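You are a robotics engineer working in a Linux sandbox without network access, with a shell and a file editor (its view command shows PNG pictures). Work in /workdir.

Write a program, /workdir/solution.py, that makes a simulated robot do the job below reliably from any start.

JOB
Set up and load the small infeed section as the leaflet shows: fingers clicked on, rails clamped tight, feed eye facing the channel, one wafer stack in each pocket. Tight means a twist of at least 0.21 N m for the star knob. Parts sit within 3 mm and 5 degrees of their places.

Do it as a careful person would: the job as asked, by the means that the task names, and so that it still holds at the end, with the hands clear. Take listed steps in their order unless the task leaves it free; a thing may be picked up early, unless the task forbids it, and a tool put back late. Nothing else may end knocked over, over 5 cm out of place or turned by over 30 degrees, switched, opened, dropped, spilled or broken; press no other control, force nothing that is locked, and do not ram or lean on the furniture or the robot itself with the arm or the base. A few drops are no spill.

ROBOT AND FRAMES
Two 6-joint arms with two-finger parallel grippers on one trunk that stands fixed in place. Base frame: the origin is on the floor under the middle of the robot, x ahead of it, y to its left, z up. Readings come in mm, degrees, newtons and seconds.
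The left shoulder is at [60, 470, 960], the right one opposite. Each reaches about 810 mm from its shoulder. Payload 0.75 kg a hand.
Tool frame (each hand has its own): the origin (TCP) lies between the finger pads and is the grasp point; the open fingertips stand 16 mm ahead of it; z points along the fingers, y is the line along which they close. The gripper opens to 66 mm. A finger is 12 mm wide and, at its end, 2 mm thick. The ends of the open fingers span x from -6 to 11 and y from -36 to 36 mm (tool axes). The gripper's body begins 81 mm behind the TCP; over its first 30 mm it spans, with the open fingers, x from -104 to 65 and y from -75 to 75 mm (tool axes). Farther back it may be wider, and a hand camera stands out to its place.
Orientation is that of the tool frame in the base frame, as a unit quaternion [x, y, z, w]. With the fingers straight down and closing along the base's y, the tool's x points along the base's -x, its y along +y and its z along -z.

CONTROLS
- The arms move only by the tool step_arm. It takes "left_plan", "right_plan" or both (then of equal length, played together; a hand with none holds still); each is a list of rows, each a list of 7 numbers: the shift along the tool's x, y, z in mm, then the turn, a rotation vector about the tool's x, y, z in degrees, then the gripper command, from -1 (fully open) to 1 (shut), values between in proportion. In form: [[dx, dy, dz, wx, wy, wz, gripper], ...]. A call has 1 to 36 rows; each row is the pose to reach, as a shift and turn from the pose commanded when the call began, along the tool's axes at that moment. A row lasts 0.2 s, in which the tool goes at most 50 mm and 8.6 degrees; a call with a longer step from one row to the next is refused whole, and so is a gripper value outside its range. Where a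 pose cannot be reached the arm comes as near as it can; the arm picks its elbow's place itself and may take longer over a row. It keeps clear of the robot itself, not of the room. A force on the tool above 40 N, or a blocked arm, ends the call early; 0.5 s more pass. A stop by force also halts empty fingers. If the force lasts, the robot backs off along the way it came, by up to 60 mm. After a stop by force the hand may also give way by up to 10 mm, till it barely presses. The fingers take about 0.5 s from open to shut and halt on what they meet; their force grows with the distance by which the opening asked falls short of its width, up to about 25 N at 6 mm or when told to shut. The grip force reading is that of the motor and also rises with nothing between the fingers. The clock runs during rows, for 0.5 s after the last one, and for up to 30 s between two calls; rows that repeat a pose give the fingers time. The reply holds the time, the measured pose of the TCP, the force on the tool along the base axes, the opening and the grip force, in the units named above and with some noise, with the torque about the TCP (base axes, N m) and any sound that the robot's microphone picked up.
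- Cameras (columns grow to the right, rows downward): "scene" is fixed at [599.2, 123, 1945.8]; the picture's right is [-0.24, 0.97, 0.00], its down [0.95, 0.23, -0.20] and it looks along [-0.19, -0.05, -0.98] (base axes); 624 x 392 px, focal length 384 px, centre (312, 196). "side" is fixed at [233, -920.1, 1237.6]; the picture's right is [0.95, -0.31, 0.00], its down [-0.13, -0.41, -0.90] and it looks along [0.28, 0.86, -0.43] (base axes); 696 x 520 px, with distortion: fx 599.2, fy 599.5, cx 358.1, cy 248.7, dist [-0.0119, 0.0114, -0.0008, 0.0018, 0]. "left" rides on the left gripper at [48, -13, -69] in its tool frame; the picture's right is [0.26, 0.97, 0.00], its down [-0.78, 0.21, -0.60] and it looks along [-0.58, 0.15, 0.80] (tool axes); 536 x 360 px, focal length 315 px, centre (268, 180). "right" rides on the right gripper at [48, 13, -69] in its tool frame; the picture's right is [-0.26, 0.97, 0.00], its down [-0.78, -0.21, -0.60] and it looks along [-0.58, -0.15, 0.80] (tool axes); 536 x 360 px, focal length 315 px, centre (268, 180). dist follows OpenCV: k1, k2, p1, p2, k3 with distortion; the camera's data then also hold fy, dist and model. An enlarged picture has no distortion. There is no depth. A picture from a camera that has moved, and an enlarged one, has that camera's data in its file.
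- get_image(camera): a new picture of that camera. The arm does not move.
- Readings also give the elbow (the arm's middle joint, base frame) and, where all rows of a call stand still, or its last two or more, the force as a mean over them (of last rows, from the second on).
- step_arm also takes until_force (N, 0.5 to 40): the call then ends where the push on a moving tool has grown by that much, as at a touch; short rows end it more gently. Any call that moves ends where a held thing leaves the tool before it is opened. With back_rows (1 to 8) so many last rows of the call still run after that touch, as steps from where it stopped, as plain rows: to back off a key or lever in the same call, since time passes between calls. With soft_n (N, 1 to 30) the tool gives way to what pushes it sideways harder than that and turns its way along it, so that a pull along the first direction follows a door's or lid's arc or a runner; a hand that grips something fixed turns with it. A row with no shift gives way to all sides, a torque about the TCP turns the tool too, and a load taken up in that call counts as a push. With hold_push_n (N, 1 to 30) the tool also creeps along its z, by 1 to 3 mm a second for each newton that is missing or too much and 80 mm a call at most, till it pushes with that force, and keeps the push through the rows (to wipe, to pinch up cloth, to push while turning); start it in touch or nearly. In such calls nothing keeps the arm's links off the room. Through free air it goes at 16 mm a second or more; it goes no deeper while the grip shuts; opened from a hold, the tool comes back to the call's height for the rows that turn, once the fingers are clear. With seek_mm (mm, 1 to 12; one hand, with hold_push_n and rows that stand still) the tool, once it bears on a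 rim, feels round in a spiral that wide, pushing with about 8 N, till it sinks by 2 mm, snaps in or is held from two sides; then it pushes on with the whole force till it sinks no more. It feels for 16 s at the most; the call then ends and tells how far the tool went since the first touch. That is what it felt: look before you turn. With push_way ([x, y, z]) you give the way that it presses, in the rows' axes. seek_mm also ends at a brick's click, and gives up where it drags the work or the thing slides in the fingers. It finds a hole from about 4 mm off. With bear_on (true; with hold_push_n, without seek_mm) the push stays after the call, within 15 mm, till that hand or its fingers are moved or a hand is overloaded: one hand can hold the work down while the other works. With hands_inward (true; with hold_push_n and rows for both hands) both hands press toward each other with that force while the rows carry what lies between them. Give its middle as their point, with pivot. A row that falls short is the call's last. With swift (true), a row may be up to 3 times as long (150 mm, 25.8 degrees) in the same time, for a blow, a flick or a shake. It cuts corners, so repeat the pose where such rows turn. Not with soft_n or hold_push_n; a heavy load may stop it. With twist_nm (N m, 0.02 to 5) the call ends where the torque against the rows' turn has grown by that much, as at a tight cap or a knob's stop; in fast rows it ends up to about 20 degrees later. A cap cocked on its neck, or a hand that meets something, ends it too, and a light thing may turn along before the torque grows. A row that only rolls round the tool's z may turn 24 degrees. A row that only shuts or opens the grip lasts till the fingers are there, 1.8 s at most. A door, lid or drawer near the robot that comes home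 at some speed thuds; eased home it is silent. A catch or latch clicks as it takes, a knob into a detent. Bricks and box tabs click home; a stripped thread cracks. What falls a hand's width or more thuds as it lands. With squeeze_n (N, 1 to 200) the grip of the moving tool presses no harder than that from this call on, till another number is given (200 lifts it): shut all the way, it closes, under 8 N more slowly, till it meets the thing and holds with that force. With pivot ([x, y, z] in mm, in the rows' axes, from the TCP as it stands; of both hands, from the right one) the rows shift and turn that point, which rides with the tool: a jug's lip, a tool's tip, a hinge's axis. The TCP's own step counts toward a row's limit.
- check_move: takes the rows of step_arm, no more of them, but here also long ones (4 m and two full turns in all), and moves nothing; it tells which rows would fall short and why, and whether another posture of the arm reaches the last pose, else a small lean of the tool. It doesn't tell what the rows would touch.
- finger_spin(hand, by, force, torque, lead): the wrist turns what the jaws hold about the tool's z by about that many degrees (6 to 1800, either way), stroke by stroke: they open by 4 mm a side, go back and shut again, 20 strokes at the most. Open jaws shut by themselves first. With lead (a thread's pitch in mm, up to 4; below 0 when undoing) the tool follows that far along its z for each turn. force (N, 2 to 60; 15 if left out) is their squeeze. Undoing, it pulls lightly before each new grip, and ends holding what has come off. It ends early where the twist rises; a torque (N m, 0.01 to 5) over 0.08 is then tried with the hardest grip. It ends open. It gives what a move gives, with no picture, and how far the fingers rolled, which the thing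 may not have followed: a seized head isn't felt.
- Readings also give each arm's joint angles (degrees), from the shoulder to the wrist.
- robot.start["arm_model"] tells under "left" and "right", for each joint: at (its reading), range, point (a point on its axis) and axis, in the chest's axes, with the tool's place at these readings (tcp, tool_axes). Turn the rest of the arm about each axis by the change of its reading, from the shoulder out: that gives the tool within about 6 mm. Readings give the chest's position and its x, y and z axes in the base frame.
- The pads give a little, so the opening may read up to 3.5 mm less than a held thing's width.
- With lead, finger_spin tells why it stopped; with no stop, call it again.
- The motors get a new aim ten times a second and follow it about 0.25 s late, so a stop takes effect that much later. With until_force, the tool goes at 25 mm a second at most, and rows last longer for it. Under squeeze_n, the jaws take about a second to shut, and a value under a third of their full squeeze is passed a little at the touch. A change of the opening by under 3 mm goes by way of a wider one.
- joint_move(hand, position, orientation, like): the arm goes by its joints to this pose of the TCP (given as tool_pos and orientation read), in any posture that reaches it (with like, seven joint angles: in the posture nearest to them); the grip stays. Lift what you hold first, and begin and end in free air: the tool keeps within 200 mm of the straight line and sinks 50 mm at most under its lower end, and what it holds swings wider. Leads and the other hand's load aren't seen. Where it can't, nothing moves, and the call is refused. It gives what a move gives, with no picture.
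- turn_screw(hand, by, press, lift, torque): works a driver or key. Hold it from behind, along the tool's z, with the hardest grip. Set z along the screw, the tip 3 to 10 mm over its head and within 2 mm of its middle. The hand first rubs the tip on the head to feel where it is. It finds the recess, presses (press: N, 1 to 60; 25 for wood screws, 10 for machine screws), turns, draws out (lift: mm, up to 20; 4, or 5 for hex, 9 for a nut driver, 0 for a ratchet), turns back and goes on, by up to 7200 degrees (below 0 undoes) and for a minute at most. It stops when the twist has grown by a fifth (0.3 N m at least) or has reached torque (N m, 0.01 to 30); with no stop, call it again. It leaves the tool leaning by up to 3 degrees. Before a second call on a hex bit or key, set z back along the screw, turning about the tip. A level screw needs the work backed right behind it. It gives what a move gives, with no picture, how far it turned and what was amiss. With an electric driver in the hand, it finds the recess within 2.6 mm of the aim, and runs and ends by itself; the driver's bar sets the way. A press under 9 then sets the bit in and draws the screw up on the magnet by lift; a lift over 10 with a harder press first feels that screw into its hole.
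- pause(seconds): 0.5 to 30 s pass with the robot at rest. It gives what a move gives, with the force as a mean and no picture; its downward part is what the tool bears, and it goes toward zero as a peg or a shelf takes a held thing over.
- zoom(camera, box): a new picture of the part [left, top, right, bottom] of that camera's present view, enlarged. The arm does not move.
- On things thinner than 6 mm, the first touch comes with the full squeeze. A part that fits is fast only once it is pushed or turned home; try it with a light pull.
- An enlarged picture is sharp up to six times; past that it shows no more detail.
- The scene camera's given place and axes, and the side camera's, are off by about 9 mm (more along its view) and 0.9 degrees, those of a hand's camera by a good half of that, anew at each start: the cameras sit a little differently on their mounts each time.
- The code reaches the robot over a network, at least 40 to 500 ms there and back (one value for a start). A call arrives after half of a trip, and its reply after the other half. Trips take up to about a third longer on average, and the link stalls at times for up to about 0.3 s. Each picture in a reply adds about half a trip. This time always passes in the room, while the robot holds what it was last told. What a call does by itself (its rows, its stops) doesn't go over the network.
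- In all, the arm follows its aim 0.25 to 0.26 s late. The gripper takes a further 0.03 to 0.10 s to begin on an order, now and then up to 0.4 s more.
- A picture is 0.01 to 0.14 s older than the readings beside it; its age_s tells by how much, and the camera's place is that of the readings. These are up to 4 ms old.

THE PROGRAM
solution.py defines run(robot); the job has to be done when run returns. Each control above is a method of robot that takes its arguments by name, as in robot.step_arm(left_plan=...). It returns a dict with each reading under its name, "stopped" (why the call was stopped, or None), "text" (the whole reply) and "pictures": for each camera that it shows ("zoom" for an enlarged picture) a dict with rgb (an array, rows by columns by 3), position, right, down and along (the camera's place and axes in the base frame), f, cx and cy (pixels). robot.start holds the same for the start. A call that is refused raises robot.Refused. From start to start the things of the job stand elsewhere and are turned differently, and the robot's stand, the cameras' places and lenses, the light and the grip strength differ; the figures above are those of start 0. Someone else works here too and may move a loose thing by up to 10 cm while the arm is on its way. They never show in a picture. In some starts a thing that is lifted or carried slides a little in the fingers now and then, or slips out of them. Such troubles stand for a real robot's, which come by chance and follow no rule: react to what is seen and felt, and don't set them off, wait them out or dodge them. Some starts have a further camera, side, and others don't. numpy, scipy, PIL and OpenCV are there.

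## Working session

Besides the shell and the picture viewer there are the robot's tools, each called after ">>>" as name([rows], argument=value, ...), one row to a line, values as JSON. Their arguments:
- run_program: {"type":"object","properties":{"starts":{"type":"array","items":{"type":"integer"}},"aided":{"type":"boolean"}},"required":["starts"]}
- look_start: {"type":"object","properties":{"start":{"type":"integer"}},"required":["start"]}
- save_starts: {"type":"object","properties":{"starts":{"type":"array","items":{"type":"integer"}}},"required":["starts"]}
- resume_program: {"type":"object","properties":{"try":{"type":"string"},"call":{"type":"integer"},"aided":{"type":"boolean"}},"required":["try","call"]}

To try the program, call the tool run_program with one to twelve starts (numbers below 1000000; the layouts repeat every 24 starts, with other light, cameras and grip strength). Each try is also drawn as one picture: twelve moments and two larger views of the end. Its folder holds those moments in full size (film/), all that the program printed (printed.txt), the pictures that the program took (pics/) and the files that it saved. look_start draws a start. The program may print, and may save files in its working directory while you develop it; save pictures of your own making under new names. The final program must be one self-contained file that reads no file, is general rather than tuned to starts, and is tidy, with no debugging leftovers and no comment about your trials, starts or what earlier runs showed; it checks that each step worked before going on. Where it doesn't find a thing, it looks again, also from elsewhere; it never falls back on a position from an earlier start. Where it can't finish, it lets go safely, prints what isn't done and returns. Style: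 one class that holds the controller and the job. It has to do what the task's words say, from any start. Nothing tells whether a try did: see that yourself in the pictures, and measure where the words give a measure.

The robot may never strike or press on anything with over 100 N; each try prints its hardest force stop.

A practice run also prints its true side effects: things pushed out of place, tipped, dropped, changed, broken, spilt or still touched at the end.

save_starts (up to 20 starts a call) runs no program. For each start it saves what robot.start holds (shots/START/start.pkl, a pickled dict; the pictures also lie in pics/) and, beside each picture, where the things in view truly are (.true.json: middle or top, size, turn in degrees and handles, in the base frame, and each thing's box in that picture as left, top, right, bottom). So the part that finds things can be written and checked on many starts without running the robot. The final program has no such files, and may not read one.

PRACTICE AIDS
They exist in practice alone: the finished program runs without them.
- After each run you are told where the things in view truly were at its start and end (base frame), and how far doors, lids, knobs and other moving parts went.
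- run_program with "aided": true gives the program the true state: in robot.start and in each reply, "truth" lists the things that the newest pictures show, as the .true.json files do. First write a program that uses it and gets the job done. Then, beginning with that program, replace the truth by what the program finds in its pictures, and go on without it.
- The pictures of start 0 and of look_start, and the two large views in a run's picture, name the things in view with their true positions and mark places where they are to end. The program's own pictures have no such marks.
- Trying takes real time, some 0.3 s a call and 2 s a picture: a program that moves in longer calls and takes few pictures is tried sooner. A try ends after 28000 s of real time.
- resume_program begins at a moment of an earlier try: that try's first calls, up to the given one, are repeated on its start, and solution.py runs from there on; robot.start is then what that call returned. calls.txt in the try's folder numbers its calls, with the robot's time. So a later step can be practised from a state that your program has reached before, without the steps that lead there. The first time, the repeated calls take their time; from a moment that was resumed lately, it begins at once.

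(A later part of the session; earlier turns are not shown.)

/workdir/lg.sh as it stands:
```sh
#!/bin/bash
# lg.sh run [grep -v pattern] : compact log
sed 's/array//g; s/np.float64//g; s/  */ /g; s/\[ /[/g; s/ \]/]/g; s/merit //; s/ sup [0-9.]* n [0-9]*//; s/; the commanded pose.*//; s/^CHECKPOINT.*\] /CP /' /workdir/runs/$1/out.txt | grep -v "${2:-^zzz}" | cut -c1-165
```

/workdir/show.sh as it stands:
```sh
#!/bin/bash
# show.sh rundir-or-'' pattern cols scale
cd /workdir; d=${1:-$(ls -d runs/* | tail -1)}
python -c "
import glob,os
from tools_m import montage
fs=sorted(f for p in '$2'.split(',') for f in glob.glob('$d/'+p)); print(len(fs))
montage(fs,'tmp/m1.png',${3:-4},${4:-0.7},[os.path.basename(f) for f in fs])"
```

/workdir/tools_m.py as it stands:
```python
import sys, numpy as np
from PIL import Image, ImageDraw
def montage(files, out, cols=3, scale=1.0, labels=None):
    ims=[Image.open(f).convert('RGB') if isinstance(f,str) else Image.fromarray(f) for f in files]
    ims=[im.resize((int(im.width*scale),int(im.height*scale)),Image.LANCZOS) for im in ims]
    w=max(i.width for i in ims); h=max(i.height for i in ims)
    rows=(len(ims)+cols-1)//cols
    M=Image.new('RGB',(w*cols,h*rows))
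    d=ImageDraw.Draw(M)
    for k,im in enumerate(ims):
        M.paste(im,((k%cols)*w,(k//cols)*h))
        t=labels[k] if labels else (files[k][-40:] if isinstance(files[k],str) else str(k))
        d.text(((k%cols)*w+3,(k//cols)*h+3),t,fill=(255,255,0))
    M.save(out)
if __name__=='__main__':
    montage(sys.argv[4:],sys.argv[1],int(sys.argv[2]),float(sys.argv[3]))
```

>>> run_program(starts=[0,24,48,72,5,29,53,77], aided=true)

```text
start 0: the program ran to its end; ended at 411 s after 163 calls; force stops 0; side effects: none; picture: runs/039_start0/film.png
truly, at the start (base frame, mm): short guide rail middle [377.0, -34.0, 749.0], turned -94.0 degrees; short guide rail middle [459.0, 10.0, 749.0], turned -90.0 degrees; small wafer stack middle [578.0, -315.0, 764.0], turned -43.0 degrees; small wafer stack middle [478.0, -369.0, 764.0], turned 111.0 degrees; small wafer stack middle [448.0, -478.0, 764.0], turned -47.0 degrees; small wafer stack middle [405.0, -347.0, 764.0], turned -89.0 degrees; small wafer stack middle [774.0, -312.0, 764.0], turned -152.0 degrees; small wafer stack middle [673.0, -373.0, 764.0], turned -14.0 degrees; pusher finger middle [655.0, 353.0, 764.0], turned -80.0 degrees; pusher finger middle [517.0, 495.0, 764.0], turned 12.0 degrees; pusher finger middle [747.0, 413.0, 764.0], turned 25.0 degrees; pusher finger middle [694.0, 295.0, 764.0], turned 61.0 degrees; pusher finger middle [378.0, 474.0, 764.0], turned -145.0 degrees; pusher finger middle [387.0, 337.0, 764.0], turned 129.0 degrees; pusher finger middle [520.0, 16.0, 764.0], turned 68.0 degrees; star knob middle [373.0, 389.0, 753.0], turned 138.0 degrees
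truly, at the end (base frame, mm): short guide rail middle [377.0, -34.0, 749.0], turned -94.0 degrees; short guide rail middle [459.0, 10.0, 749.0], turned -90.0 degrees; small wafer stack middle [578.0, -315.0, 764.0], turned -43.0 degrees; small wafer stack middle [478.0, -369.0, 764.0], turned 111.0 degrees; small wafer stack middle [448.0, -478.0, 764.0], turned -47.0 degrees; small wafer stack middle [405.0, -347.0, 764.0], turned -89.0 degrees; small wafer stack middle [774.0, -312.0, 764.0], turned -152.0 degrees; small wafer stack middle [673.0, -373.0, 764.0], turned -14.0 degrees; pusher finger middle [655.0, 353.0, 764.0], turned -80.0 degrees; pusher finger middle [517.0, 495.0, 764.0], turned 12.0 degrees; pusher finger middle [747.0, 413.0, 764.0], turned 25.0 degrees; pusher finger middle [694.0, 295.0, 764.0], turned 61.0 degrees; pusher finger middle [378.0, 474.0, 764.0], turned -145.0 degrees; pusher finger middle [387.0, 337.0, 764.0], turned 129.0 degrees; pusher finger middle [520.0, 16.0, 764.0], turned 68.0 degrees; star knob middle [373.0, 389.0, 753.0], turned 138.0 degrees

start 24: the program ran to its end; ended at 449 s after 216 calls; force stops 0; side effects: none; picture: runs/039_start24/film.png
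truly, at the start (base frame, mm): short guide rail middle [377.0, -34.0, 749.0], turned -94.0 degrees; short guide rail middle [459.0, 10.0, 749.0], turned -90.0 degrees; small wafer stack middle [578.0, -315.0, 764.0], turned -43.0 degrees; small wafer stack middle [478.0, -369.0, 764.0], turned 111.0 degrees; small wafer stack middle [448.0, -478.0, 764.0], turned -47.0 degrees; small wafer stack middle [405.0, -347.0, 764.0], turned -89.0 degrees; small wafer stack middle [774.0, -312.0, 764.0], turned -152.0 degrees; small wafer stack middle [673.0, -373.0, 764.0], turned -14.0 degrees; pusher finger middle [655.0, 353.0, 764.0], turned -80.0 degrees; pusher finger middle [517.0, 495.0, 764.0], turned 12.0 degrees; pusher finger middle [747.0, 413.0, 764.0], turned 25.0 degrees; pusher finger middle [694.0, 295.0, 764.0], turned 61.0 degrees; pusher finger middle [378.0, 474.0, 764.0], turned -145.0 degrees; pusher finger middle [387.0, 337.0, 764.0], turned 129.0 degrees; pusher finger middle [520.0, 16.0, 764.0], turned 68.0 degrees; star knob middle [373.0, 389.0, 753.0], turned 138.0 degrees
truly, at the end (base frame, mm): short guide rail middle [377.0, -34.0, 749.0], turned -94.0 degrees; short guide rail middle [459.0, 10.0, 749.0], turned -90.0 degrees; small wafer stack middle [578.0, -315.0, 764.0], turned -43.0 degrees; small wafer stack middle [478.0, -369.0, 764.0], turned 111.0 degrees; small wafer stack middle [448.0, -478.0, 764.0], turned -47.0 degrees; small wafer stack middle [405.0, -347.0, 764.0], turned -89.0 degrees; small wafer stack middle [774.0, -312.0, 764.0], turned -152.0 degrees; small wafer stack middle [673.0, -373.0, 764.0], turned -14.0 degrees; pusher finger middle [655.0, 353.0, 764.0], turned -80.0 degrees; pusher finger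 middle [517.0, 495.0, 764.0], turned 12.0 degrees; pusher finger middle [747.0, 413.0, 764.0], turned 25.0 degrees; pusher finger middle [694.0, 295.0, 764.0], turned 61.0 degrees; pusher finger middle [378.0, 474.0, 764.0], turned -145.0 degrees; pusher finger middle [387.0, 337.0, 764.0], turned 129.0 degrees; pusher finger middle [520.0, 16.0, 764.0], turned 68.0 degrees; star knob middle [373.0, 389.0, 753.0], turned 138.0 degrees

start 48: the program ran to its end; ended at 353 s after 149 calls; force stops 0; side effects: none; picture: runs/039_start48/film.png
truly, at the start (base frame, mm): short guide rail middle [377.0, -34.0, 749.0], turned -94.0 degrees; short guide rail middle [459.0, 10.0, 749.0], turned -90.0 degrees; small wafer stack middle [578.0, -315.0, 764.0], turned -43.0 degrees; small wafer stack middle [478.0, -369.0, 764.0], turned 111.0 degrees; small wafer stack middle [448.0, -478.0, 764.0], turned -47.0 degrees; small wafer stack middle [405.0, -347.0, 764.0], turned -89.0 degrees; small wafer stack middle [774.0, -312.0, 764.0], turned -152.0 degrees; small wafer stack middle [673.0, -373.0, 764.0], turned -14.0 degrees; pusher finger middle [655.0, 353.0, 764.0], turned -80.0 degrees; pusher finger middle [517.0, 495.0, 764.0], turned 12.0 degrees; pusher finger middle [747.0, 413.0, 764.0], turned 25.0 degrees; pusher finger middle [694.0, 295.0, 764.0], turned 61.0 degrees; pusher finger middle [378.0, 474.0, 764.0], turned -145.0 degrees; pusher finger middle [387.0, 337.0, 764.0], turned 129.0 degrees; pusher finger middle [520.0, 16.0, 764.0], turned 68.0 degrees; star knob middle [373.0, 389.0, 753.0], turned 138.0 degrees
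truly, at the end (base frame, mm): short guide rail middle [377.0, -34.0, 749.0], turned -94.0 degrees; short guide rail middle [459.0, 10.0, 749.0], turned -90.0 degrees; small wafer stack middle [578.0, -315.0, 764.0], turned -43.0 degrees; small wafer stack middle [478.0, -369.0, 764.0], turned 111.0 degrees; small wafer stack middle [448.0, -478.0, 764.0], turned -47.0 degrees; small wafer stack middle [405.0, -347.0, 764.0], turned -89.0 degrees; small wafer stack middle [774.0, -312.0, 764.0], turned -152.0 degrees; small wafer stack middle [673.0, -373.0, 764.0], turned -14.0 degrees; pusher finger middle [655.0, 353.0, 764.0], turned -80.0 degrees; pusher finger middle [517.0, 495.0, 764.0], turned 12.0 degrees; pusher finger middle [747.0, 413.0, 764.0], turned 25.0 degrees; pusher finger middle [694.0, 295.0, 764.0], turned 61.0 degrees; pusher finger middle [378.0, 474.0, 764.0], turned -145.0 degrees; pusher finger middle [387.0, 337.0, 764.0], turned 129.0 degrees; pusher finger middle [520.0, 16.0, 764.0], turned 68.0 degrees; star knob middle [373.0, 389.0, 753.0], turned 138.0 degrees

start 72: the program ran to its end; ended at 541 s after 245 calls; force stops 0; side effects: none; picture: runs/039_start72/film.png
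truly, at the start (base frame, mm): short guide rail middle [377.0, -34.0, 749.0], turned -94.0 degrees; short guide rail middle [459.0, 10.0, 749.0], turned -90.0 degrees; small wafer stack middle [578.0, -315.0, 764.0], turned -43.0 degrees; small wafer stack middle [478.0, -369.0, 764.0], turned 111.0 degrees; small wafer stack middle [448.0, -478.0, 764.0], turned -47.0 degrees; small wafer stack middle [405.0, -347.0, 764.0], turned -89.0 degrees; small wafer stack middle [774.0, -312.0, 764.0], turned -152.0 degrees; small wafer stack middle [673.0, -373.0, 764.0], turned -14.0 degrees; pusher finger middle [655.0, 353.0, 764.0], turned -80.0 degrees; pusher finger middle [517.0, 495.0, 764.0], turned 12.0 degrees; pusher finger middle [747.0, 413.0, 764.0], turned 25.0 degrees; pusher finger middle [694.0, 295.0, 764.0], turned 61.0 degrees; pusher finger middle [378.0, 474.0, 764.0], turned -145.0 degrees; pusher finger middle [387.0, 337.0, 764.0], turned 129.0 degrees; pusher finger middle [520.0, 16.0, 764.0], turned 68.0 degrees; star knob middle [373.0, 389.0, 753.0], turned 138.0 degrees
truly, at the end (base frame, mm): short guide rail middle [377.0, -34.0, 749.0], turned -94.0 degrees; short guide rail middle [459.0, 10.0, 749.0], turned -90.0 degrees; small wafer stack middle [578.0, -315.0, 764.0], turned -43.0 degrees; small wafer stack middle [478.0, -369.0, 764.0], turned 111.0 degrees; small wafer stack middle [448.0, -478.0, 764.0], turned -47.0 degrees; small wafer stack middle [405.0, -347.0, 764.0], turned -89.0 degrees; small wafer stack middle [774.0, -312.0, 764.0], turned -152.0 degrees; small wafer stack middle [673.0, -373.0, 764.0], turned -14.0 degrees; pusher finger middle [655.0, 353.0, 764.0], turned -80.0 degrees; pusher finger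 middle [517.0, 495.0, 764.0], turned 12.0 degrees; pusher finger middle [747.0, 413.0, 764.0], turned 25.0 degrees; pusher finger middle [694.0, 295.0, 764.0], turned 61.0 degrees; pusher finger middle [378.0, 474.0, 764.0], turned -145.0 degrees; pusher finger middle [387.0, 337.0, 764.0], turned 129.0 degrees; pusher finger middle [520.0, 16.0, 764.0], turned 68.0 degrees; star knob middle [373.0, 389.0, 753.0], turned 138.0 degrees

start 5: the program ran to its end; ended at 336 s after 160 calls; force stops 0; side effects: none; picture: runs/039_start5/film.png
truly, at the start (base frame, mm): short guide rail middle [384.0, 113.0, 749.0], turned -94.0 degrees; short guide rail middle [459.0, 26.0, 749.0], turned -90.0 degrees; small wafer stack middle [642.0, -402.0, 764.0], turned -106.0 degrees; small wafer stack middle [435.0, -324.0, 764.0], turned 44.0 degrees; small wafer stack middle [567.0, -386.0, 764.0], turned 101.0 degrees; small wafer stack middle [450.0, -433.0, 764.0], turned -36.0 degrees; small wafer stack middle [661.0, -283.0, 764.0], turned 5.0 degrees; small wafer stack middle [525.0, -306.0, 764.0], turned 22.0 degrees; pusher finger middle [463.0, 351.0, 764.0], turned -135.0 degrees; pusher finger middle [588.0, 349.0, 764.0], turned -114.0 degrees; pusher finger middle [521.0, 311.0, 764.0], turned 49.0 degrees; pusher finger middle [419.0, 410.0, 764.0], turned 26.0 degrees; pusher finger middle [494.0, 401.0, 764.0], turned 97.0 degrees; pusher finger middle [745.0, 331.0, 764.0], turned 59.0 degrees; pusher finger middle [517.0, 165.0, 764.0], turned 135.0 degrees; star knob middle [639.0, 397.0, 753.0], turned -117.0 degrees
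truly, at the end (base frame, mm): short guide rail middle [384.0, 113.0, 749.0], turned -94.0 degrees; short guide rail middle [459.0, 26.0, 749.0], turned -90.0 degrees; small wafer stack middle [642.0, -402.0, 764.0], turned -106.0 degrees; small wafer stack middle [435.0, -324.0, 764.0], turned 44.0 degrees; small wafer stack middle [567.0, -386.0, 764.0], turned 101.0 degrees; small wafer stack middle [450.0, -433.0, 764.0], turned -36.0 degrees; small wafer stack middle [661.0, -283.0, 764.0], turned 5.0 degrees; small wafer stack middle [525.0, -306.0, 764.0], turned 22.0 degrees; pusher finger middle [463.0, 351.0, 764.0], turned -135.0 degrees; pusher finger middle [588.0, 349.0, 764.0], turned -114.0 degrees; pusher finger middle [521.0, 311.0, 764.0], turned 49.0 degrees; pusher finger middle [419.0, 410.0, 764.0], turned 26.0 degrees; pusher finger middle [494.0, 401.0, 764.0], turned 97.0 degrees; pusher finger middle [745.0, 331.0, 764.0], turned 59.0 degrees; pusher finger middle [517.0, 165.0, 764.0], turned 135.0 degrees; star knob middle [639.0, 397.0, 753.0], turned -117.0 degrees

start 29: the program ran to its end; ended at 406 s after 195 calls; force stops 0; side effects: none; picture: runs/039_start29/film.png
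truly, at the start (base frame, mm): short guide rail middle [384.0, 113.0, 749.0], turned -94.0 degrees; short guide rail middle [459.0, 26.0, 749.0], turned -90.0 degrees; small wafer stack middle [642.0, -403.0, 764.0], turned -106.0 degrees; small wafer stack middle [434.0, -325.0, 764.0], turned 44.0 degrees; small wafer stack middle [567.0, -387.0, 764.0], turned 101.0 degrees; small wafer stack middle [449.0, -433.0, 764.0], turned -36.0 degrees; small wafer stack middle [661.0, -283.0, 764.0], turned 5.0 degrees; small wafer stack middle [525.0, -306.0, 764.0], turned 22.0 degrees; pusher finger middle [463.0, 351.0, 764.0], turned -135.0 degrees; pusher finger middle [588.0, 348.0, 764.0], turned -114.0 degrees; pusher finger middle [522.0, 311.0, 764.0], turned 49.0 degrees; pusher finger middle [419.0, 410.0, 764.0], turned 26.0 degrees; pusher finger middle [495.0, 401.0, 764.0], turned 97.0 degrees; pusher finger middle [745.0, 331.0, 764.0], turned 59.0 degrees; pusher finger middle [517.0, 165.0, 764.0], turned 135.0 degrees; star knob middle [639.0, 397.0, 753.0], turned -117.0 degrees
truly, at the end (base frame, mm): short guide rail middle [384.0, 113.0, 749.0], turned -94.0 degrees; short guide rail middle [459.0, 26.0, 749.0], turned -90.0 degrees; small wafer stack middle [642.0, -403.0, 764.0], turned -106.0 degrees; small wafer stack middle [434.0, -325.0, 764.0], turned 44.0 degrees; small wafer stack middle [567.0, -387.0, 764.0], turned 101.0 degrees; small wafer stack middle [449.0, -433.0, 764.0], turned -36.0 degrees; small wafer stack middle [661.0, -283.0, 764.0], turned 5.0 degrees; small wafer stack middle [525.0, -306.0, 764.0], turned 22.0 degrees; pusher finger middle [463.0, 351.0, 764.0], turned -135.0 degrees; pusher finger middle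 [588.0, 348.0, 764.0], turned -114.0 degrees; pusher finger middle [522.0, 311.0, 764.0], turned 49.0 degrees; pusher finger middle [419.0, 410.0, 764.0], turned 26.0 degrees; pusher finger middle [495.0, 401.0, 764.0], turned 97.0 degrees; pusher finger middle [745.0, 331.0, 764.0], turned 59.0 degrees; pusher finger middle [517.0, 165.0, 764.0], turned 135.0 degrees; star knob middle [639.0, 397.0, 753.0], turned -117.0 degrees

start 53: the program ran to its end; ended at 365 s after 156 calls; force stops 0; side effects: none; picture: runs/039_start53/film.png
truly, at the start (base frame, mm): short guide rail middle [384.0, 113.0, 749.0], turned -94.0 degrees; short guide rail middle [459.0, 26.0, 749.0], turned -90.0 degrees; small wafer stack middle [642.0, -403.0, 764.0], turned -106.0 degrees; small wafer stack middle [434.0, -325.0, 764.0], turned 44.0 degrees; small wafer stack middle [567.0, -387.0, 764.0], turned 101.0 degrees; small wafer stack middle [449.0, -433.0, 764.0], turned -36.0 degrees; small wafer stack middle [661.0, -283.0, 764.0], turned 5.0 degrees; small wafer stack middle [525.0, -306.0, 764.0], turned 22.0 degrees; pusher finger middle [463.0, 351.0, 764.0], turned -135.0 degrees; pusher finger middle [588.0, 348.0, 764.0], turned -114.0 degrees; pusher finger middle [522.0, 311.0, 764.0], turned 49.0 degrees; pusher finger middle [419.0, 410.0, 764.0], turned 26.0 degrees; pusher finger middle [495.0, 401.0, 764.0], turned 97.0 degrees; pusher finger middle [745.0, 331.0, 764.0], turned 59.0 degrees; pusher finger middle [517.0, 165.0, 764.0], turned 135.0 degrees; star knob middle [639.0, 397.0, 753.0], turned -117.0 degrees
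truly, at the end (base frame, mm): short guide rail middle [384.0, 113.0, 749.0], turned -94.0 degrees; short guide rail middle [459.0, 26.0, 749.0], turned -90.0 degrees; small wafer stack middle [642.0, -403.0, 764.0], turned -106.0 degrees; small wafer stack middle [434.0, -325.0, 764.0], turned 44.0 degrees; small wafer stack middle [567.0, -387.0, 764.0], turned 101.0 degrees; small wafer stack middle [449.0, -433.0, 764.0], turned -36.0 degrees; small wafer stack middle [661.0, -283.0, 764.0], turned 5.0 degrees; small wafer stack middle [525.0, -306.0, 764.0], turned 22.0 degrees; pusher finger middle [463.0, 351.0, 764.0], turned -135.0 degrees; pusher finger middle [588.0, 348.0, 764.0], turned -114.0 degrees; pusher finger middle [522.0, 311.0, 764.0], turned 49.0 degrees; pusher finger middle [419.0, 410.0, 764.0], turned 26.0 degrees; pusher finger middle [495.0, 401.0, 764.0], turned 97.0 degrees; pusher finger middle [745.0, 331.0, 764.0], turned 59.0 degrees; pusher finger middle [517.0, 165.0, 764.0], turned 135.0 degrees; star knob middle [639.0, 397.0, 753.0], turned -117.0 degrees

start 77: the program ran to its end; ended at 425 s after 193 calls; force stops 0; side effects: none; picture: runs/039_start77/film.png
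truly, at the start (base frame, mm): short guide rail middle [384.0, 113.0, 749.0], turned -94.0 degrees; short guide rail middle [459.0, 26.0, 749.0], turned -90.0 degrees; small wafer stack middle [642.0, -403.0, 764.0], turned -106.0 degrees; small wafer stack middle [434.0, -325.0, 764.0], turned 44.0 degrees; small wafer stack middle [567.0, -387.0, 764.0], turned 101.0 degrees; small wafer stack middle [449.0, -433.0, 764.0], turned -36.0 degrees; small wafer stack middle [661.0, -283.0, 764.0], turned 5.0 degrees; small wafer stack middle [525.0, -306.0, 764.0], turned 22.0 degrees; pusher finger middle [463.0, 351.0, 764.0], turned -135.0 degrees; pusher finger middle [588.0, 348.0, 764.0], turned -114.0 degrees; pusher finger middle [522.0, 311.0, 764.0], turned 49.0 degrees; pusher finger middle [419.0, 410.0, 764.0], turned 26.0 degrees; pusher finger middle [495.0, 401.0, 764.0], turned 97.0 degrees; pusher finger middle [745.0, 331.0, 764.0], turned 59.0 degrees; pusher finger middle [517.0, 165.0, 764.0], turned 135.0 degrees; star knob middle [639.0, 397.0, 753.0], turned -117.0 degrees
truly, at the end (base frame, mm): short guide rail middle [384.0, 113.0, 749.0], turned -94.0 degrees; short guide rail middle [459.0, 26.0, 749.0], turned -90.0 degrees; small wafer stack middle [642.0, -403.0, 764.0], turned -106.0 degrees; small wafer stack middle [434.0, -325.0, 764.0], turned 44.0 degrees; small wafer stack middle [567.0, -387.0, 764.0], turned 101.0 degrees; small wafer stack middle [449.0, -433.0, 764.0], turned -36.0 degrees; small wafer stack middle [661.0, -283.0, 764.0], turned 5.0 degrees; small wafer stack middle [525.0, -306.0, 764.0], turned 22.0 degrees; pusher finger middle [463.0, 351.0, 764.0], turned -135.0 degrees; pusher finger middle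 [588.0, 348.0, 764.0], turned -114.0 degrees; pusher finger middle [522.0, 311.0, 764.0], turned 49.0 degrees; pusher finger middle [419.0, 410.0, 764.0], turned 26.0 degrees; pusher finger middle [495.0, 401.0, 764.0], turned 97.0 degrees; pusher finger middle [745.0, 331.0, 764.0], turned 59.0 degrees; pusher finger middle [517.0, 165.0, 764.0], turned 135.0 degrees; star knob middle [639.0, 397.0, 753.0], turned -117.0 degrees
```

```bash
cd /workdir; for n in 0 24 48 72 5 29 53 77; do echo "== $n"; ./lg.sh 039_start$n '^   rub\|^CP\|withdraw\|  bed v\|take\|held' | sed -n '/ROUTE.*-> 0/,$p' | sed 's/ \[[-0-9. ]*\] OFF/ OFF/; s/ moved \[[^]]*\]//' | cut -c1-140 | head -24; done
```

```text
== 0
 ROUTE [109 269] eye [506. 63. 756.] right tilt 54 head 20 w 33.2 [2. 2. 14.] -> 0 [691. -7. 819.] tilt 65 head 35 [8.65 27.01]
 locate v035 r eye True 0.54 [502.2 64.9 756.8] yaw 90.2 tilt 0.0 [0. 0. -0.78 -0.81] 
#### PRINT mishap the right hand's grip has to be planned anew
CHECKPOINT eye 112 288.2
 ROUTE [112 288] eye [502. 65. 757.] left tilt 45 head 0 w 18.8 [0. 0. 7.] -> None [506. -17. 756.] tilt 45 head -0 [1.12 1.99]
 locate v036 l eye True 0.67 [503.9 62.7 755.9] yaw 166.4 tilt 0.1 [1.4 -0.14 -0.78 -0.81] 
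#### PRINT mishap the left hand's grip has to be planned anew
CHECKPOINT eye 115 307.2
 ROUTE [115 307] eye [504. 63. 756.] right tilt 50 head 21 w 33.2 [2. 2. 14.] -> 0 [690. -7. 819.] tilt 64 head 35 [8.38 26.83]
 locate v037 r eye True 0.53 [505. 63. 757.7] yaw 163.3 tilt 0.1 [2.8 -0.55 -0.78 -0.81] 
 bed v038 False 0.67 9 local [0.27 -0.01 0.61] learnt [0. 0. 0.]
 rub 0.9 (([-0.3, 0.8, 7.1]), 7.0) -> (([0.5, -0.1, 5.7]), -6.4)
 rub 2.0 (([1.3, 1.6, 7.4]), 6.9) -> (([0.5, -0.8, 7.9]), -6.9)
 lower [140 364] True (([0.4, -0.3, 14.4]), 3.6) -> (([1.1, 0.9, 6.1]), 5.6)
 click [145 370] False 5 [-0.3 -0.1 2.4] [7.4, 6.8, 7.8] pops 0
 locate v040 r eye True 0.59 [692.4 -6. 820.3] yaw -178.9 tilt 2.1 OFF [0.5 0.5 1.1] yaw 0.9 tilt 2.1
CHECKPOINT eye 150 375.7
 locate v041 r eye True 0.59 [692.3 -5.5 820.9] yaw -178.2 tilt 2.6 OFF [0.6 -0. 1.7] yaw 1.5 tilt 2.6
 ! [160 402] ['heard: snap']
 click [160 402] True 3 [-1. -0.2 0.9] [19.6, 14.4, 5.3] pops 0
CHECKPOINT eye 161 403.3
DONE
({'joint_move': (5, 2), 'step_arm': (92, 126), 'get_image': (29, 16), 'pause': (3, 2), 'zoom': (34, 21)}, 334, 60) [163 411] 409 MB
00:31:05 ['7 x finger not in place', '2 x rail not in place', '4 x knob not in place', '6 x stack not in place']
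== 24
 ROUTE [106 249] eye [506. 63. 756.] right tilt 50 head 20 w 33.2 [2. 2. 14.] -> 0 [690. -7. 819.] tilt 64 head 35 [8.52 26.94]
 locate v031 r eye True 0.52 [505.8 61.9 757.2] yaw 167.8 tilt 0.0 [1.4 -0.45 -0.62 -0.63] 
 bed v032 True 0.60 95 local [-0.53 -0.65 -0.56] learnt [-0.2 -0.26 -0.5]
 rub 0.9 (([0.5, 0.2, 7.3]), 7.0) -> (([-0. , 1.2, 8.9]), -6.4)
 rub 2.0 (([0.6, 1.8, 9.]), 6.8) -> (([-1.4, -0.8, 6.7]), -7.0)
 lower [136 311] False (([-0.3, -0.5, 15.1]), 3.6) -> (([1.5, 2. , 9.2]), 6.2)
#### PRINT mishap the right hand's grip has to be planned anew
CHECKPOINT eye 139 313.0
 lower [143 326] True (([0.3, 1. , 14.]), -0.6) -> (([1.1, 1.7, 1.6]), 0.2)
 ROUTE [145 329] eye [506. -27. 756.] right tilt 52 head 5 w 33.2 [2. 2. 14.] -> 0 [691. -7. 819.] tilt 64 head 35 [7.02 27.26]
 locate v035 r eye True 0.64 [508.1 -25.2 757.5] yaw 151.2 tilt 0.1 [2.8 -0.33 -0.62 -0.63] 
 bed v036 True 0.71 75 local [0.03 0.09 -0.14] learnt [-0.04 0.03 -0.06]
#### PRINT mishap the eye slipped out of the right hand
CHECKPOINT eye 165 362.6
 locate v039 r eye True 0.82 [702.2 69.5 748.2] yaw 53.6 tilt 89.9 [0. 0. -0.6 -0.6] 
 scan v038 [171 372] right [656. -173. 968.] missing [0, 0, 0, 0, 0] cpu 0.9
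 locate v041 l eye True 0.88 [702. 68.5 749.2] yaw 87.2 tilt 89.4 [0. 0. -0.6 -0.6] 
 scan v040 [175 389] left [660. 161. 967.] missing [0, 0, 0, 0, 0] cpu 1.0
 locate v042 l eye True 0.87 [701.7 67.9 748.5] yaw -143.4 tilt 89.4 [0. 0. -1.2 -1.2] 
 locate v043 l eye True 0.93 [702.1 68.5 749.3] yaw 179.6 tilt 88.9 [0. 0. -1.8 -1.8] 
 locate v044 l eye True 0.83 [702.6 68.7 748.2] yaw 63.2 tilt 89.6 [0. 0. -2.4 -2.4] 
#### PRINT mishap there is no way to bring the eye to its place
CHECKPOINT eye 187 408.7
 locate v045 l eye True 0.93 [702. 68.2 749.6] yaw 175.2 tilt 89.0 [0. 0. -3. -3.] 
== 48
 ROUTE [110 273] eye [506. 63. 756.] right tilt 54 head 20 w 33.2 [2. 2. 14.] -> 0 [691. -8. 819.] tilt 65 head 35 [8.66 26.66]
 locate v034 r eye True 0.49 [504.8 62.4 758.3] yaw 167.6 tilt 0.1 [2.8 -0.83 -0.15 -0.17] 
 bed v035 True 0.71 76 local [-0.31 -0.14 -0.01] learnt [-0.08 -0.02 -0.07]
 rub 0.9 (([0.4, 0.5, 7.8]), 5.3) -> (([-0. , -0.7, 6.2]), -7.9)
 rub 2.0 (([-0.3, -0.3, 6.7]), 5.2) -> (([0.3, 0.1, 6.6]), -7.3)
 lower [134 329] False (([-0. , -0.3, 16.6]), -7.4) -> (([0. , 0.2, 6.4]), 2.4)
 lower [141 336] True (([0. , 0.1, 14.8]), 3.2) -> (([0.7, -0.4, 5.9]), 4.9)
 ! [143 339] ['heard: snap']
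 click [143 339] True 2 [1. -0.1 0.9] [-10.2, -6.9, 6.1] pops 0
 locate v038 r eye True 0.61 [693.1 -6.5 819.7] yaw -179.7 tilt 2.1 OFF [-0. 0.2 0.3] yaw 0.1 tilt 2.1
CHECKPOINT eye 148 345.2
DONE
({'joint_move': (6, 3), 'step_arm': (76, 101), 'get_image': (29, 18), 'pause': (8, 5), 'zoom': (30, 19)}, 297, 50) [149 353] 411 MB
00:30:10 ['7 x finger not in place', '2 x rail not in place', '4 x knob not in place', '6 x stack not in place']
== 72
 ROUTE [196 448] eye [506. 63. 756.] right tilt 50 head 20 w 33.2 [2. 2. 14.] -> 0 [690. -8. 819.] tilt 64 head 35 [8.5 27.07]
 locate v061 r eye True 0.46 [506.8 61.7 757.9] yaw 167.5 tilt 0.1 [2.8 -0.81 -0.77 -0.79] 
 bed v062 False 0.55 11 local [-0.08 0.06 -0.13] learnt [0. 0. 0.]
 rub 0.9 (([0.8, 0.8, 8.4]), 6.8) -> (([-0.1, -0.6, 4.4]), -6.8)
 lower [220 498] True (([-0.2, -0.7, 13.3]), 3.4) -> (([-0. , 0.1, 3.5]), 5.0)
 click [225 504] False 5 [0.1 -0. 2.6] [11.8, 10.3, 6.5] pops 0
 locate v064 r eye True 0.58 [692.5 -7. 820.9] yaw -176.3 tilt 2.0 OFF [0.3 0.8 1.6] yaw 3.5 tilt 1.9
CHECKPOINT eye 231 509.9
 locate v065 r eye True 0.56 [692.7 -6.5 821.4] yaw -175.3 tilt 0.8 OFF [0.1 0.3 2.2] yaw 4.5 tilt 0.9
 ! [242 533] ['heard: snap']
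 click [242 533] True 1 [1.2 -0.7 2.1] [8.9, 6.6, 5.4] pops 0
CHECKPOINT eye 243 533.8
DONE
({'joint_move': (14, 8), 'step_arm': (120, 157), 'get_image': (54, 26), 'pause': (17, 9), 'zoom': (40, 21)}, 421, 87) [245 541] 411 MB
00:32:14 ['7 x finger not in place', '2 x rail not in place', '4 x knob not in place', '6 x stack not in place']
== 5
 ROUTE [115 245] eye [508. 74. 757.] right tilt 50 head 39 w 33.1 [2. 2. 14.] -> 0 [692. -6. 820.] tilt 65 head 41 [8.43 29.35]
 locate v034 r eye True 0.86 [508.9 71.4 756.] yaw -177.8 tilt 0.1 [3.5 -1.5 0. 0.] 
 bed v035 False 0.00 0 local [-0. 0. -0.] learnt [0. 0. 0.]
 rub 0.9 (([1.7, -0.6, 7.2]), 7.8) -> (([0.4, -0.7, 4.3]), -8.4)
 rub 2.0 (([1.7, 0.4, 8.2]), 7.0) -> (([-0.1, -1.9, 5.1]), -5.7)
 lower [135 290] True (([-0.2, -0.5, 15.8]), -2.5) -> (([0.6, -1.4, 5.9]), 6.1)
 click [140 296] False 5 [0.9 -1. 3.5] [6.4, 1.9, 7.1] pops 0
 locate v037 r eye True 0.57 [695. -5.2 821.9] yaw -177.1 tilt 2.5 OFF [-0.1 0.8 1.4] yaw 2.5 tilt 2.5
CHECKPOINT eye 146 302.6
 locate v038 r eye True 0.58 [695.5 -5.4 821.6] yaw -176.1 tilt 3.0 OFF [-0.6 1. 1.1] yaw 3.4 tilt 3.0
 ! [157 327] ['heard: snap']
 click [157 327] True 2 [-0. 0.5 1.6] [-11.6, -6.3, 9.2] pops 0
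CHECKPOINT eye 158 328.7
DONE
({'joint_move': (8, 3), 'step_arm': (82, 105), 'get_image': (32, 16), 'pause': (6, 4), 'zoom': (32, 17)}, 292, 49) [160 336] 413 MB
00:30:23 ['7 x finger not in place', '2 x rail not in place', '4 x knob not in place', '6 x stack not in place']
== 29
 ROUTE [107 252] eye [388. -166. 757.] right tilt 50 head 140 w 33.2 [2. 2. 14.] -> 0 [692. -6. 820.] tilt 65 head 35 [7.03 29.87]
 locate v032 r eye True 0.64 [384.1 -169.1 756.8] yaw -72.5 tilt 0.1 [2.8 -0.6 -0.58 -0.6] 
 bed v033 False 0.00 0 local [-0. -0. 0.] learnt [0. 0. 0.]
#### PRINT mishap the right hand's grip has to be planned anew
CHECKPOINT eye 121 285.6
 lower [125 298] True (([-0.2, 1.3, 11.6]), -2.2) -> (([0.9, 1.6, 0.6]), -2.0)
 ROUTE [127 302] eye [398. -236. 757.] right tilt 50 head -55 w 33.2 [2. 2. 14.] -> 0 [692. -6. 820.] tilt 65 head 35 [6.62 29.87]
 locate v035 r eye True 0.72 [398.7 -233.9 757.2] yaw 90.5 tilt 0.0 [4.2 -0.71 -0.58 -0.6] 
 bed v036 False 0.00 0 local [0. -0. -0.] learnt [0. 0. 0.]
 rub 0.9 (([1. , -0.4, 7.3]), 7.2) -> (([-0.6, 1.6, 8.4]), -3.6)
 rub 2.0 (([-0.3, 2. , 8.3]), 5.5) -> (([1. , -0.9, 7.]), -7.5)
 lower [147 335] False (([-0.1, -0.1, 14.1]), 3.0) -> (([0.9, -0.2, 6.9]), 5.8)
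 rub 0.9 (([1.2, -0.4, 7.2]), 6.7) -> (([-0. , -0.8, 4.7]), -8.6)
 rub 2.0 (([0.7, 1.9, 8.3]), 6.5) -> (([1.4, -2. , 6.9]), -6.8)
 lower [161 351] False (([0.3, 1.6, 16.9]), -8.0) -> (([0.7, -0.3, 6.5]), 6.1)
 rub 0.9 (([1.5, -0.1, 7.4]), 6.6) -> (([-0.8, -1.6, 2.9]), -9.2)
 lower [170 360] True (([0. , 0.4, 15.1]), 4.6) -> (([-0. , -1.2, 5.]), 6.1)
 click [175 366] False 5 [0.2 -1.5 2.4] [22.5, 17.4, 6.3] pops 0
 locate v040 r eye True 0.64 [694.5 -4.6 821.4] yaw -178.5 tilt 1.8 OFF [-0.1 0.5 0.8] yaw 1.1 tilt 1.8
CHECKPOINT eye 181 372.5
 locate v041 r eye True 0.58 [694.9 -4.5 821.8] yaw -178.2 tilt 1.0 OFF [-0.5 0.4 1.3] yaw 1.4 tilt 1.1
 ! [192 398] ['heard: snap']
 click [192 398] True 1 [0.6 0.5 1.3] [8.3, 6.4, 5.4] pops 0
CHECKPOINT eye 193 398.7
== 53
 ROUTE [118 279] eye [507. 73. 757.] right tilt 55 head 37 w 33.2 [2. 2. 14.] -> 0 [692. -7. 820.] tilt 66 head 38 [8.59 28.05]
 locate v034 r eye True 0.70 [508.6 72.3 754.5] yaw -176.8 tilt 0.1 [2.8 -0.9 -0.6 -0.6] 
 bed v035 False 0.89 28 local [-0.41 0.52 0.26] learnt [0. 0. 0.]
 rub 0.9 (([0.9, 0.3, 12.6]), 5.4) -> (([-0.3, -2. , 7.1]), -8.9)
 lower [136 322] True (([0.6, -0.1, 15.5]), 3.7) -> (([0.1, -0.1, 6.]), 6.8)
 click [141 329] False 5 [0.2 -1.3 2.5] [16.0, 8.3, 4.0] pops 0
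 locate v037 r eye True 0.64 [694. -5.9 821.8] yaw -175.3 tilt 1.5 OFF [-0.1 0.8 1.4] yaw 4.3 tilt 1.6
CHECKPOINT eye 146 335.3
 locate v038 r eye True 0.57 [693.4 -6.1 821.4] yaw -174.5 tilt 2.0 OFF [0.5 1. 1.1] yaw 5.2 tilt 2.0
 ! [154 356] ['heard: snap']
 click [154 356] True 2 [-0.3 1.2 1.2] [-11.3, -10.7, 9.0] pops 0
CHECKPOINT eye 155 357.8
DONE
({'joint_move': (5, 2), 'step_arm': (86, 107), 'get_image': (31, 17), 'pause': (3, 2), 'zoom': (31, 19)}, 301, 50) [156 365] 407 MB
00:30:14 ['7 x finger not in place', '2 x rail not in place', '4 x knob not in place', '6 x stack not in place']
== 77
 ROUTE [118 256] eye [469. 450. 759.] left tilt 55 head 35 w 33.2 [3. -2. 16.] -> 0 [692. -2. 821.] tilt 67 head -37 [12.48 33.26]
 locate v042 l eye False -0.04 [469.3 450. 759.1] yaw -108.1 tilt 0.3 [1.4 -0.6 0. 0.] 
 locate v043 l eye False -1.50 [469.3 450. 759.1] yaw -108.1 tilt 0.3 [1.4 -0.6 0. 0.] 
 locate v044 l eye False -1.48 [469.3 450. 759.1] yaw -108.1 tilt 0.3 [1.4 -0.6 0. 0.] 
#### PRINT mishap the eye is no longer where it was
CHECKPOINT eye 127 282.5
 scan v045 [129 288] left [587. 491. 982.] missing [0, 0, 0, 1, 0] cpu 0.3
 locate v047 l eye True 0.81 [527.6 521.2 758.5] yaw -117.8 tilt 0.0 [1.4 -0.6 0. 0.] 
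 scan v046 [132 293] left [580. 347. 962.] missing [0, 0, 0, 0, 0] cpu 1.1
 locate v048 l eye True 0.91 [528.6 521.1 760.3] yaw -118.0 tilt 0.3 [1.4 -0.6 -0.1 -0.13] 
 ROUTE [135 296] eye [529. 521. 760.] left tilt 30 head 62 w 27.4 [0. 0. 7.] -> None [508. -6. 757.] tilt 30 head -15 [0.4 0.99]
 locate v049 l eye True 0.91 [527.1 520.6 758.9] yaw -117.3 tilt 0.4 [2.8 -1.2 -0.1 -0.13] 
 lower [145 328] True (([-1. , -1.4, 10.3]), -2.7) -> (([0. , 0.1, -0.2]), -0.3)
 ROUTE [147 332] eye [508. -6. 757.] right tilt 52 head 22 w 33.2 [2. 2. 14.] -> 0 [692. -6. 820.] tilt 65 head 38 [7.26 29.71]
 locate v050 r eye True 0.61 [507.2 -9. 756.5] yaw 164.0 tilt 0.1 [4.2 -0.53 -0.1 -0.13] 
 bed v051 False 0.00 0 local [0. 0. 0.] learnt [0. 0. 0.]
 rub 0.9 (([0.5, -0.1, 7.4]), 7.1) -> (([0.3, -0.2, 4.]), -8.5)
 lower [169 378] True (([-0.5, 0.3, 15.9]), 4.3) -> (([0.2, -0.1, 3.7]), -5.2)
 click [174 384] False 5 [0.4 -1.1 2.9] [22.3, 17.4, 5.0] pops 0
 locate v053 r eye True 0.63 [694.7 -4.5 822.] yaw -179.9 tilt 2.5 OFF [0. 0.4 1.2] yaw -0.3 tilt 2.5
CHECKPOINT eye 179 389.1
 locate v054 r eye True 0.49 [695.3 -4.8 822.4] yaw -179.7 tilt 0.6 OFF [-0.6 0.7 1.5] yaw -0.1 tilt 0.6
 ! [190 416] ['heard: snap']
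 click [190 416] True 2 [0.5 -0.1 1.4] [2.1, 2.8, 7.4] pops 0
```

```bash
cd /workdir && ./lg.sh 039_start24 | sed -n '/ROUTE.*-> 0/,/slipped/p' | cut -c1-150; for n in 0 48 72 5 29 53 77; do echo == $n; ./lg.sh 039_start$n | grep "held\|take" | cut -c1-100; done; ./show.sh runs/039_start24 'v031*,v033*,v034*,v035*,v036*,v037*' 3 1
```

```text
 ROUTE [106 249] eye [506. 63. 756.] right tilt 50 head 20 w 33.2 [2. 2. 14.] -> 0 [690. -7. 819.] tilt 64 head 35 [8.52 26.94]
 locate v031 r eye True 0.52 [505.8 61.9 757.2] yaw 167.8 tilt 0.0 moved [-0.6 -1.4 1.1] [1.4 -0.45 -0.62 -0.63] 
 take [120 287] [(32.5, 21.1, ([1.2, -0.5, 0.7, -0.1, -0.1, -0.]))]
 bed v032 True 0.60 95 local [-0.53 -0.65 -0.56] learnt [-0.2 -0.26 -0.5]
 held v033 32.5 0.95 [-0.5 -0.3 -1. -0.1 0.9 1.1] 0.92 [-0.5 -0.3 -1. -0.2 1.1 1.3] 
 rub 0.9 (([0.5, 0.2, 7.3]), 7.0) -> (([-0. , 1.2, 8.9]), -6.4)
 rub 2.0 (([0.6, 1.8, 9.]), 6.8) -> (([-1.4, -0.8, 6.7]), -7.0)
 lower [136 311] False (([-0.3, -0.5, 15.1]), 3.6) -> (([1.5, 2. , 9.2]), 6.2)
 held v034 32.5 0.90 [-0. -0. -0.1 -0. 1.1 0.3] 0.89 [-0. -0. -0.1 -0.1 1.4 0.4] 
#### PRINT mishap the right hand's grip has to be planned anew
CHECKPOINT eye 139 313.0
 lower [143 326] True (([0.3, 1. , 14.]), -0.6) -> (([1.1, 1.7, 1.6]), 0.2)
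 withdraw [145 329] [32.5] [(47.2, 47.6)]
 ROUTE [145 329] eye [506. -27. 756.] right tilt 52 head 5 w 33.2 [2. 2. 14.] -> 0 [691. -7. 819.] tilt 64 head 35 [7.02 27.26]
 locate v035 r eye True 0.64 [508.1 -25.2 757.5] yaw 151.2 tilt 0.1 moved [1.7 1.4 1.5] [2.8 -0.33 -0.62 -0.63] 
 take [156 349] [(32.5, 21.4, ([-1.7, 0.6, -0.4, -0.2, -0.3, 0.]))]
 bed v036 True 0.71 75 local [0.03 0.09 -0.14] learnt [-0.04 0.03 -0.06]
 held v037 32.5 0.89 [0.4 -0.3 -0.2 0. 1. 1.3] 0.90 [0.3 -0.1 -0.1 1.7 1.2 2.2] 
#### PRINT mishap the eye slipped out of the right hand
== 0
 take [103 249] [(26.9, 25.2, ([0.3, -0.2, 0.1, -0. , 0. , 0.2]))]
 take [112 288] [(63.0, 0.1, ([-20.5, -41. , -13.6, -59.9, -0.1, -44.7]))]
 take [115 307] [(49.0, 0.0, ([-19.4, 37.1, -26.1, 54.1, -0.2, 53.8]))]
 take [128 344] [(32.5, 25.0, ([-2. , 1.5, -0.8, -0.2, -0. , 0.]))]
 held v039 32.5 0.89 [0.6 -0.1 -0.3 -0.8 1.7 0.6] 0.87 [0.5 -0.2 -0.2 -1.3 2.1 0.8] 
== 48
 take [104 252] [(27.0, 33.3, ([-0.3, 0.3, -0.8, 0.1, -0. , 0.]))]
 take [120 306] [(32.3, 33.4, ([-0.3, 0.2, -0.4, -0. , 0.1, 0.]))]
 held v036 32.3 0.93 [0.3 -0.2 0.1 -0.1 1.1 1.] 0.94 [0.2 -0.3 0.2 -0.3 1.3 1.1] 
 held v037 32.3 0.75 [0.1 0. -0.3 -0.1 0.9 0.2] 0.93 [-0.4 -0. 0.2 0.7 5.3 0.9] 
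== 72
 take [190 427] [(27.1, 22.2, ([0.5, -0. , -0.2, 0. , 0.1, 0.1]))]
 take [206 479] [(32.5, 22.0, ([-0.8, 0.1, 0.1, -0. , -0.2, 0.1]))]
 held v063 32.5 0.91 [-0. -0.3 0.1 -0.6 1.4 1.4] 0.91 [-0.1 -0.4 0.2 -0.9 1.7 1.7] 
== 5
 take [110 232] [(27.0, 20.7, ([0.1, -0.3, -0. , 0.1, 0.1, -0.1]))]
 take [123 272] [(32.2, 21.1, ([-1.2, -0.1, -0.5, 0. , -0.1, -0.2]))]
 held v036 32.2 0.94 [0.6 -0.2 0.9 -0.2 -0.7 0.7] 0.94 [-0. -0.3 1.1 -0.5 1.7 1.] 
== 29
 take [102 237] [(26.9, 32.5, ([0.3, -0.1, -0.2, -0. , -0. , 0.1]))]
 take [116 277] [(32.3, 32.7, ([-0.4, 0.5, 0.1, 0. , -0.2, -0.2]))]
 held v034 32.3 0.88 [0.7 -0.2 -0.3 -0. -0.1 0.3] 0.92 [0. -0.2 -0.1 -0.1 2.2 0.4] 
 take [135 315] [(32.3, 33.3, ([-1. , 0.3, -0.5, -0.1, 0. , -0.1]))]
 held v037 32.3 0.89 [0.3 -0.2 -0. 0.2 1. 0.1] 0.88 [1.3 -0.1 -0.4 0.7 -2.5 -0.2] 
 held v038 32.3 0.91 [-0.1 0. -0.1 0.2 1.7 0.2] 0.91 [-0.2 0. 0. 0.1 2.2 0.3] 
 held v039 32.3 0.91 [-0.1 0. 0.1 0.3 1.3 0.2] 0.91 [-0.1 -0. 0.2 0.2 1.6 0.4] 
== 53
 take [113 265] [(26.8, 28.8, ([-0.6, 1.3, 0.3, -0.2, -0.2, -0.1]))]
 take [124 305] [(32.0, 28.7, ([0.1, 0.4, 0. , -0.1, -0.4, -0.3]))]
 held v036 32.0 0.88 [-0. -0.2 0.1 0.5 -1. 0.1] 0.87 [-0.2 -0.3 -0.4 0.5 0.9 1.4] 
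== 77
 take [127 282] [(66.1, 0.1, ([-86.7, -33.8, -36.9, -49.1, 46.5, -70.2]))]
 take [142 318] [(26.9, 24.2, ([-1.3, -0.3, -0.1, -0. , -0.2, -0.1]))]
 take [158 360] [(32.5, 24.1, ([-3. , 1.4, -0.4, -0.1, -0.1, 0.1]))]
 held v052 32.5 0.88 [0.4 -0.1 -0.6 -0.3 1.1 -0.4] 0.92 [0.5 -0.4 -0.9 -2.7 0.9 -1.7] 
6
```

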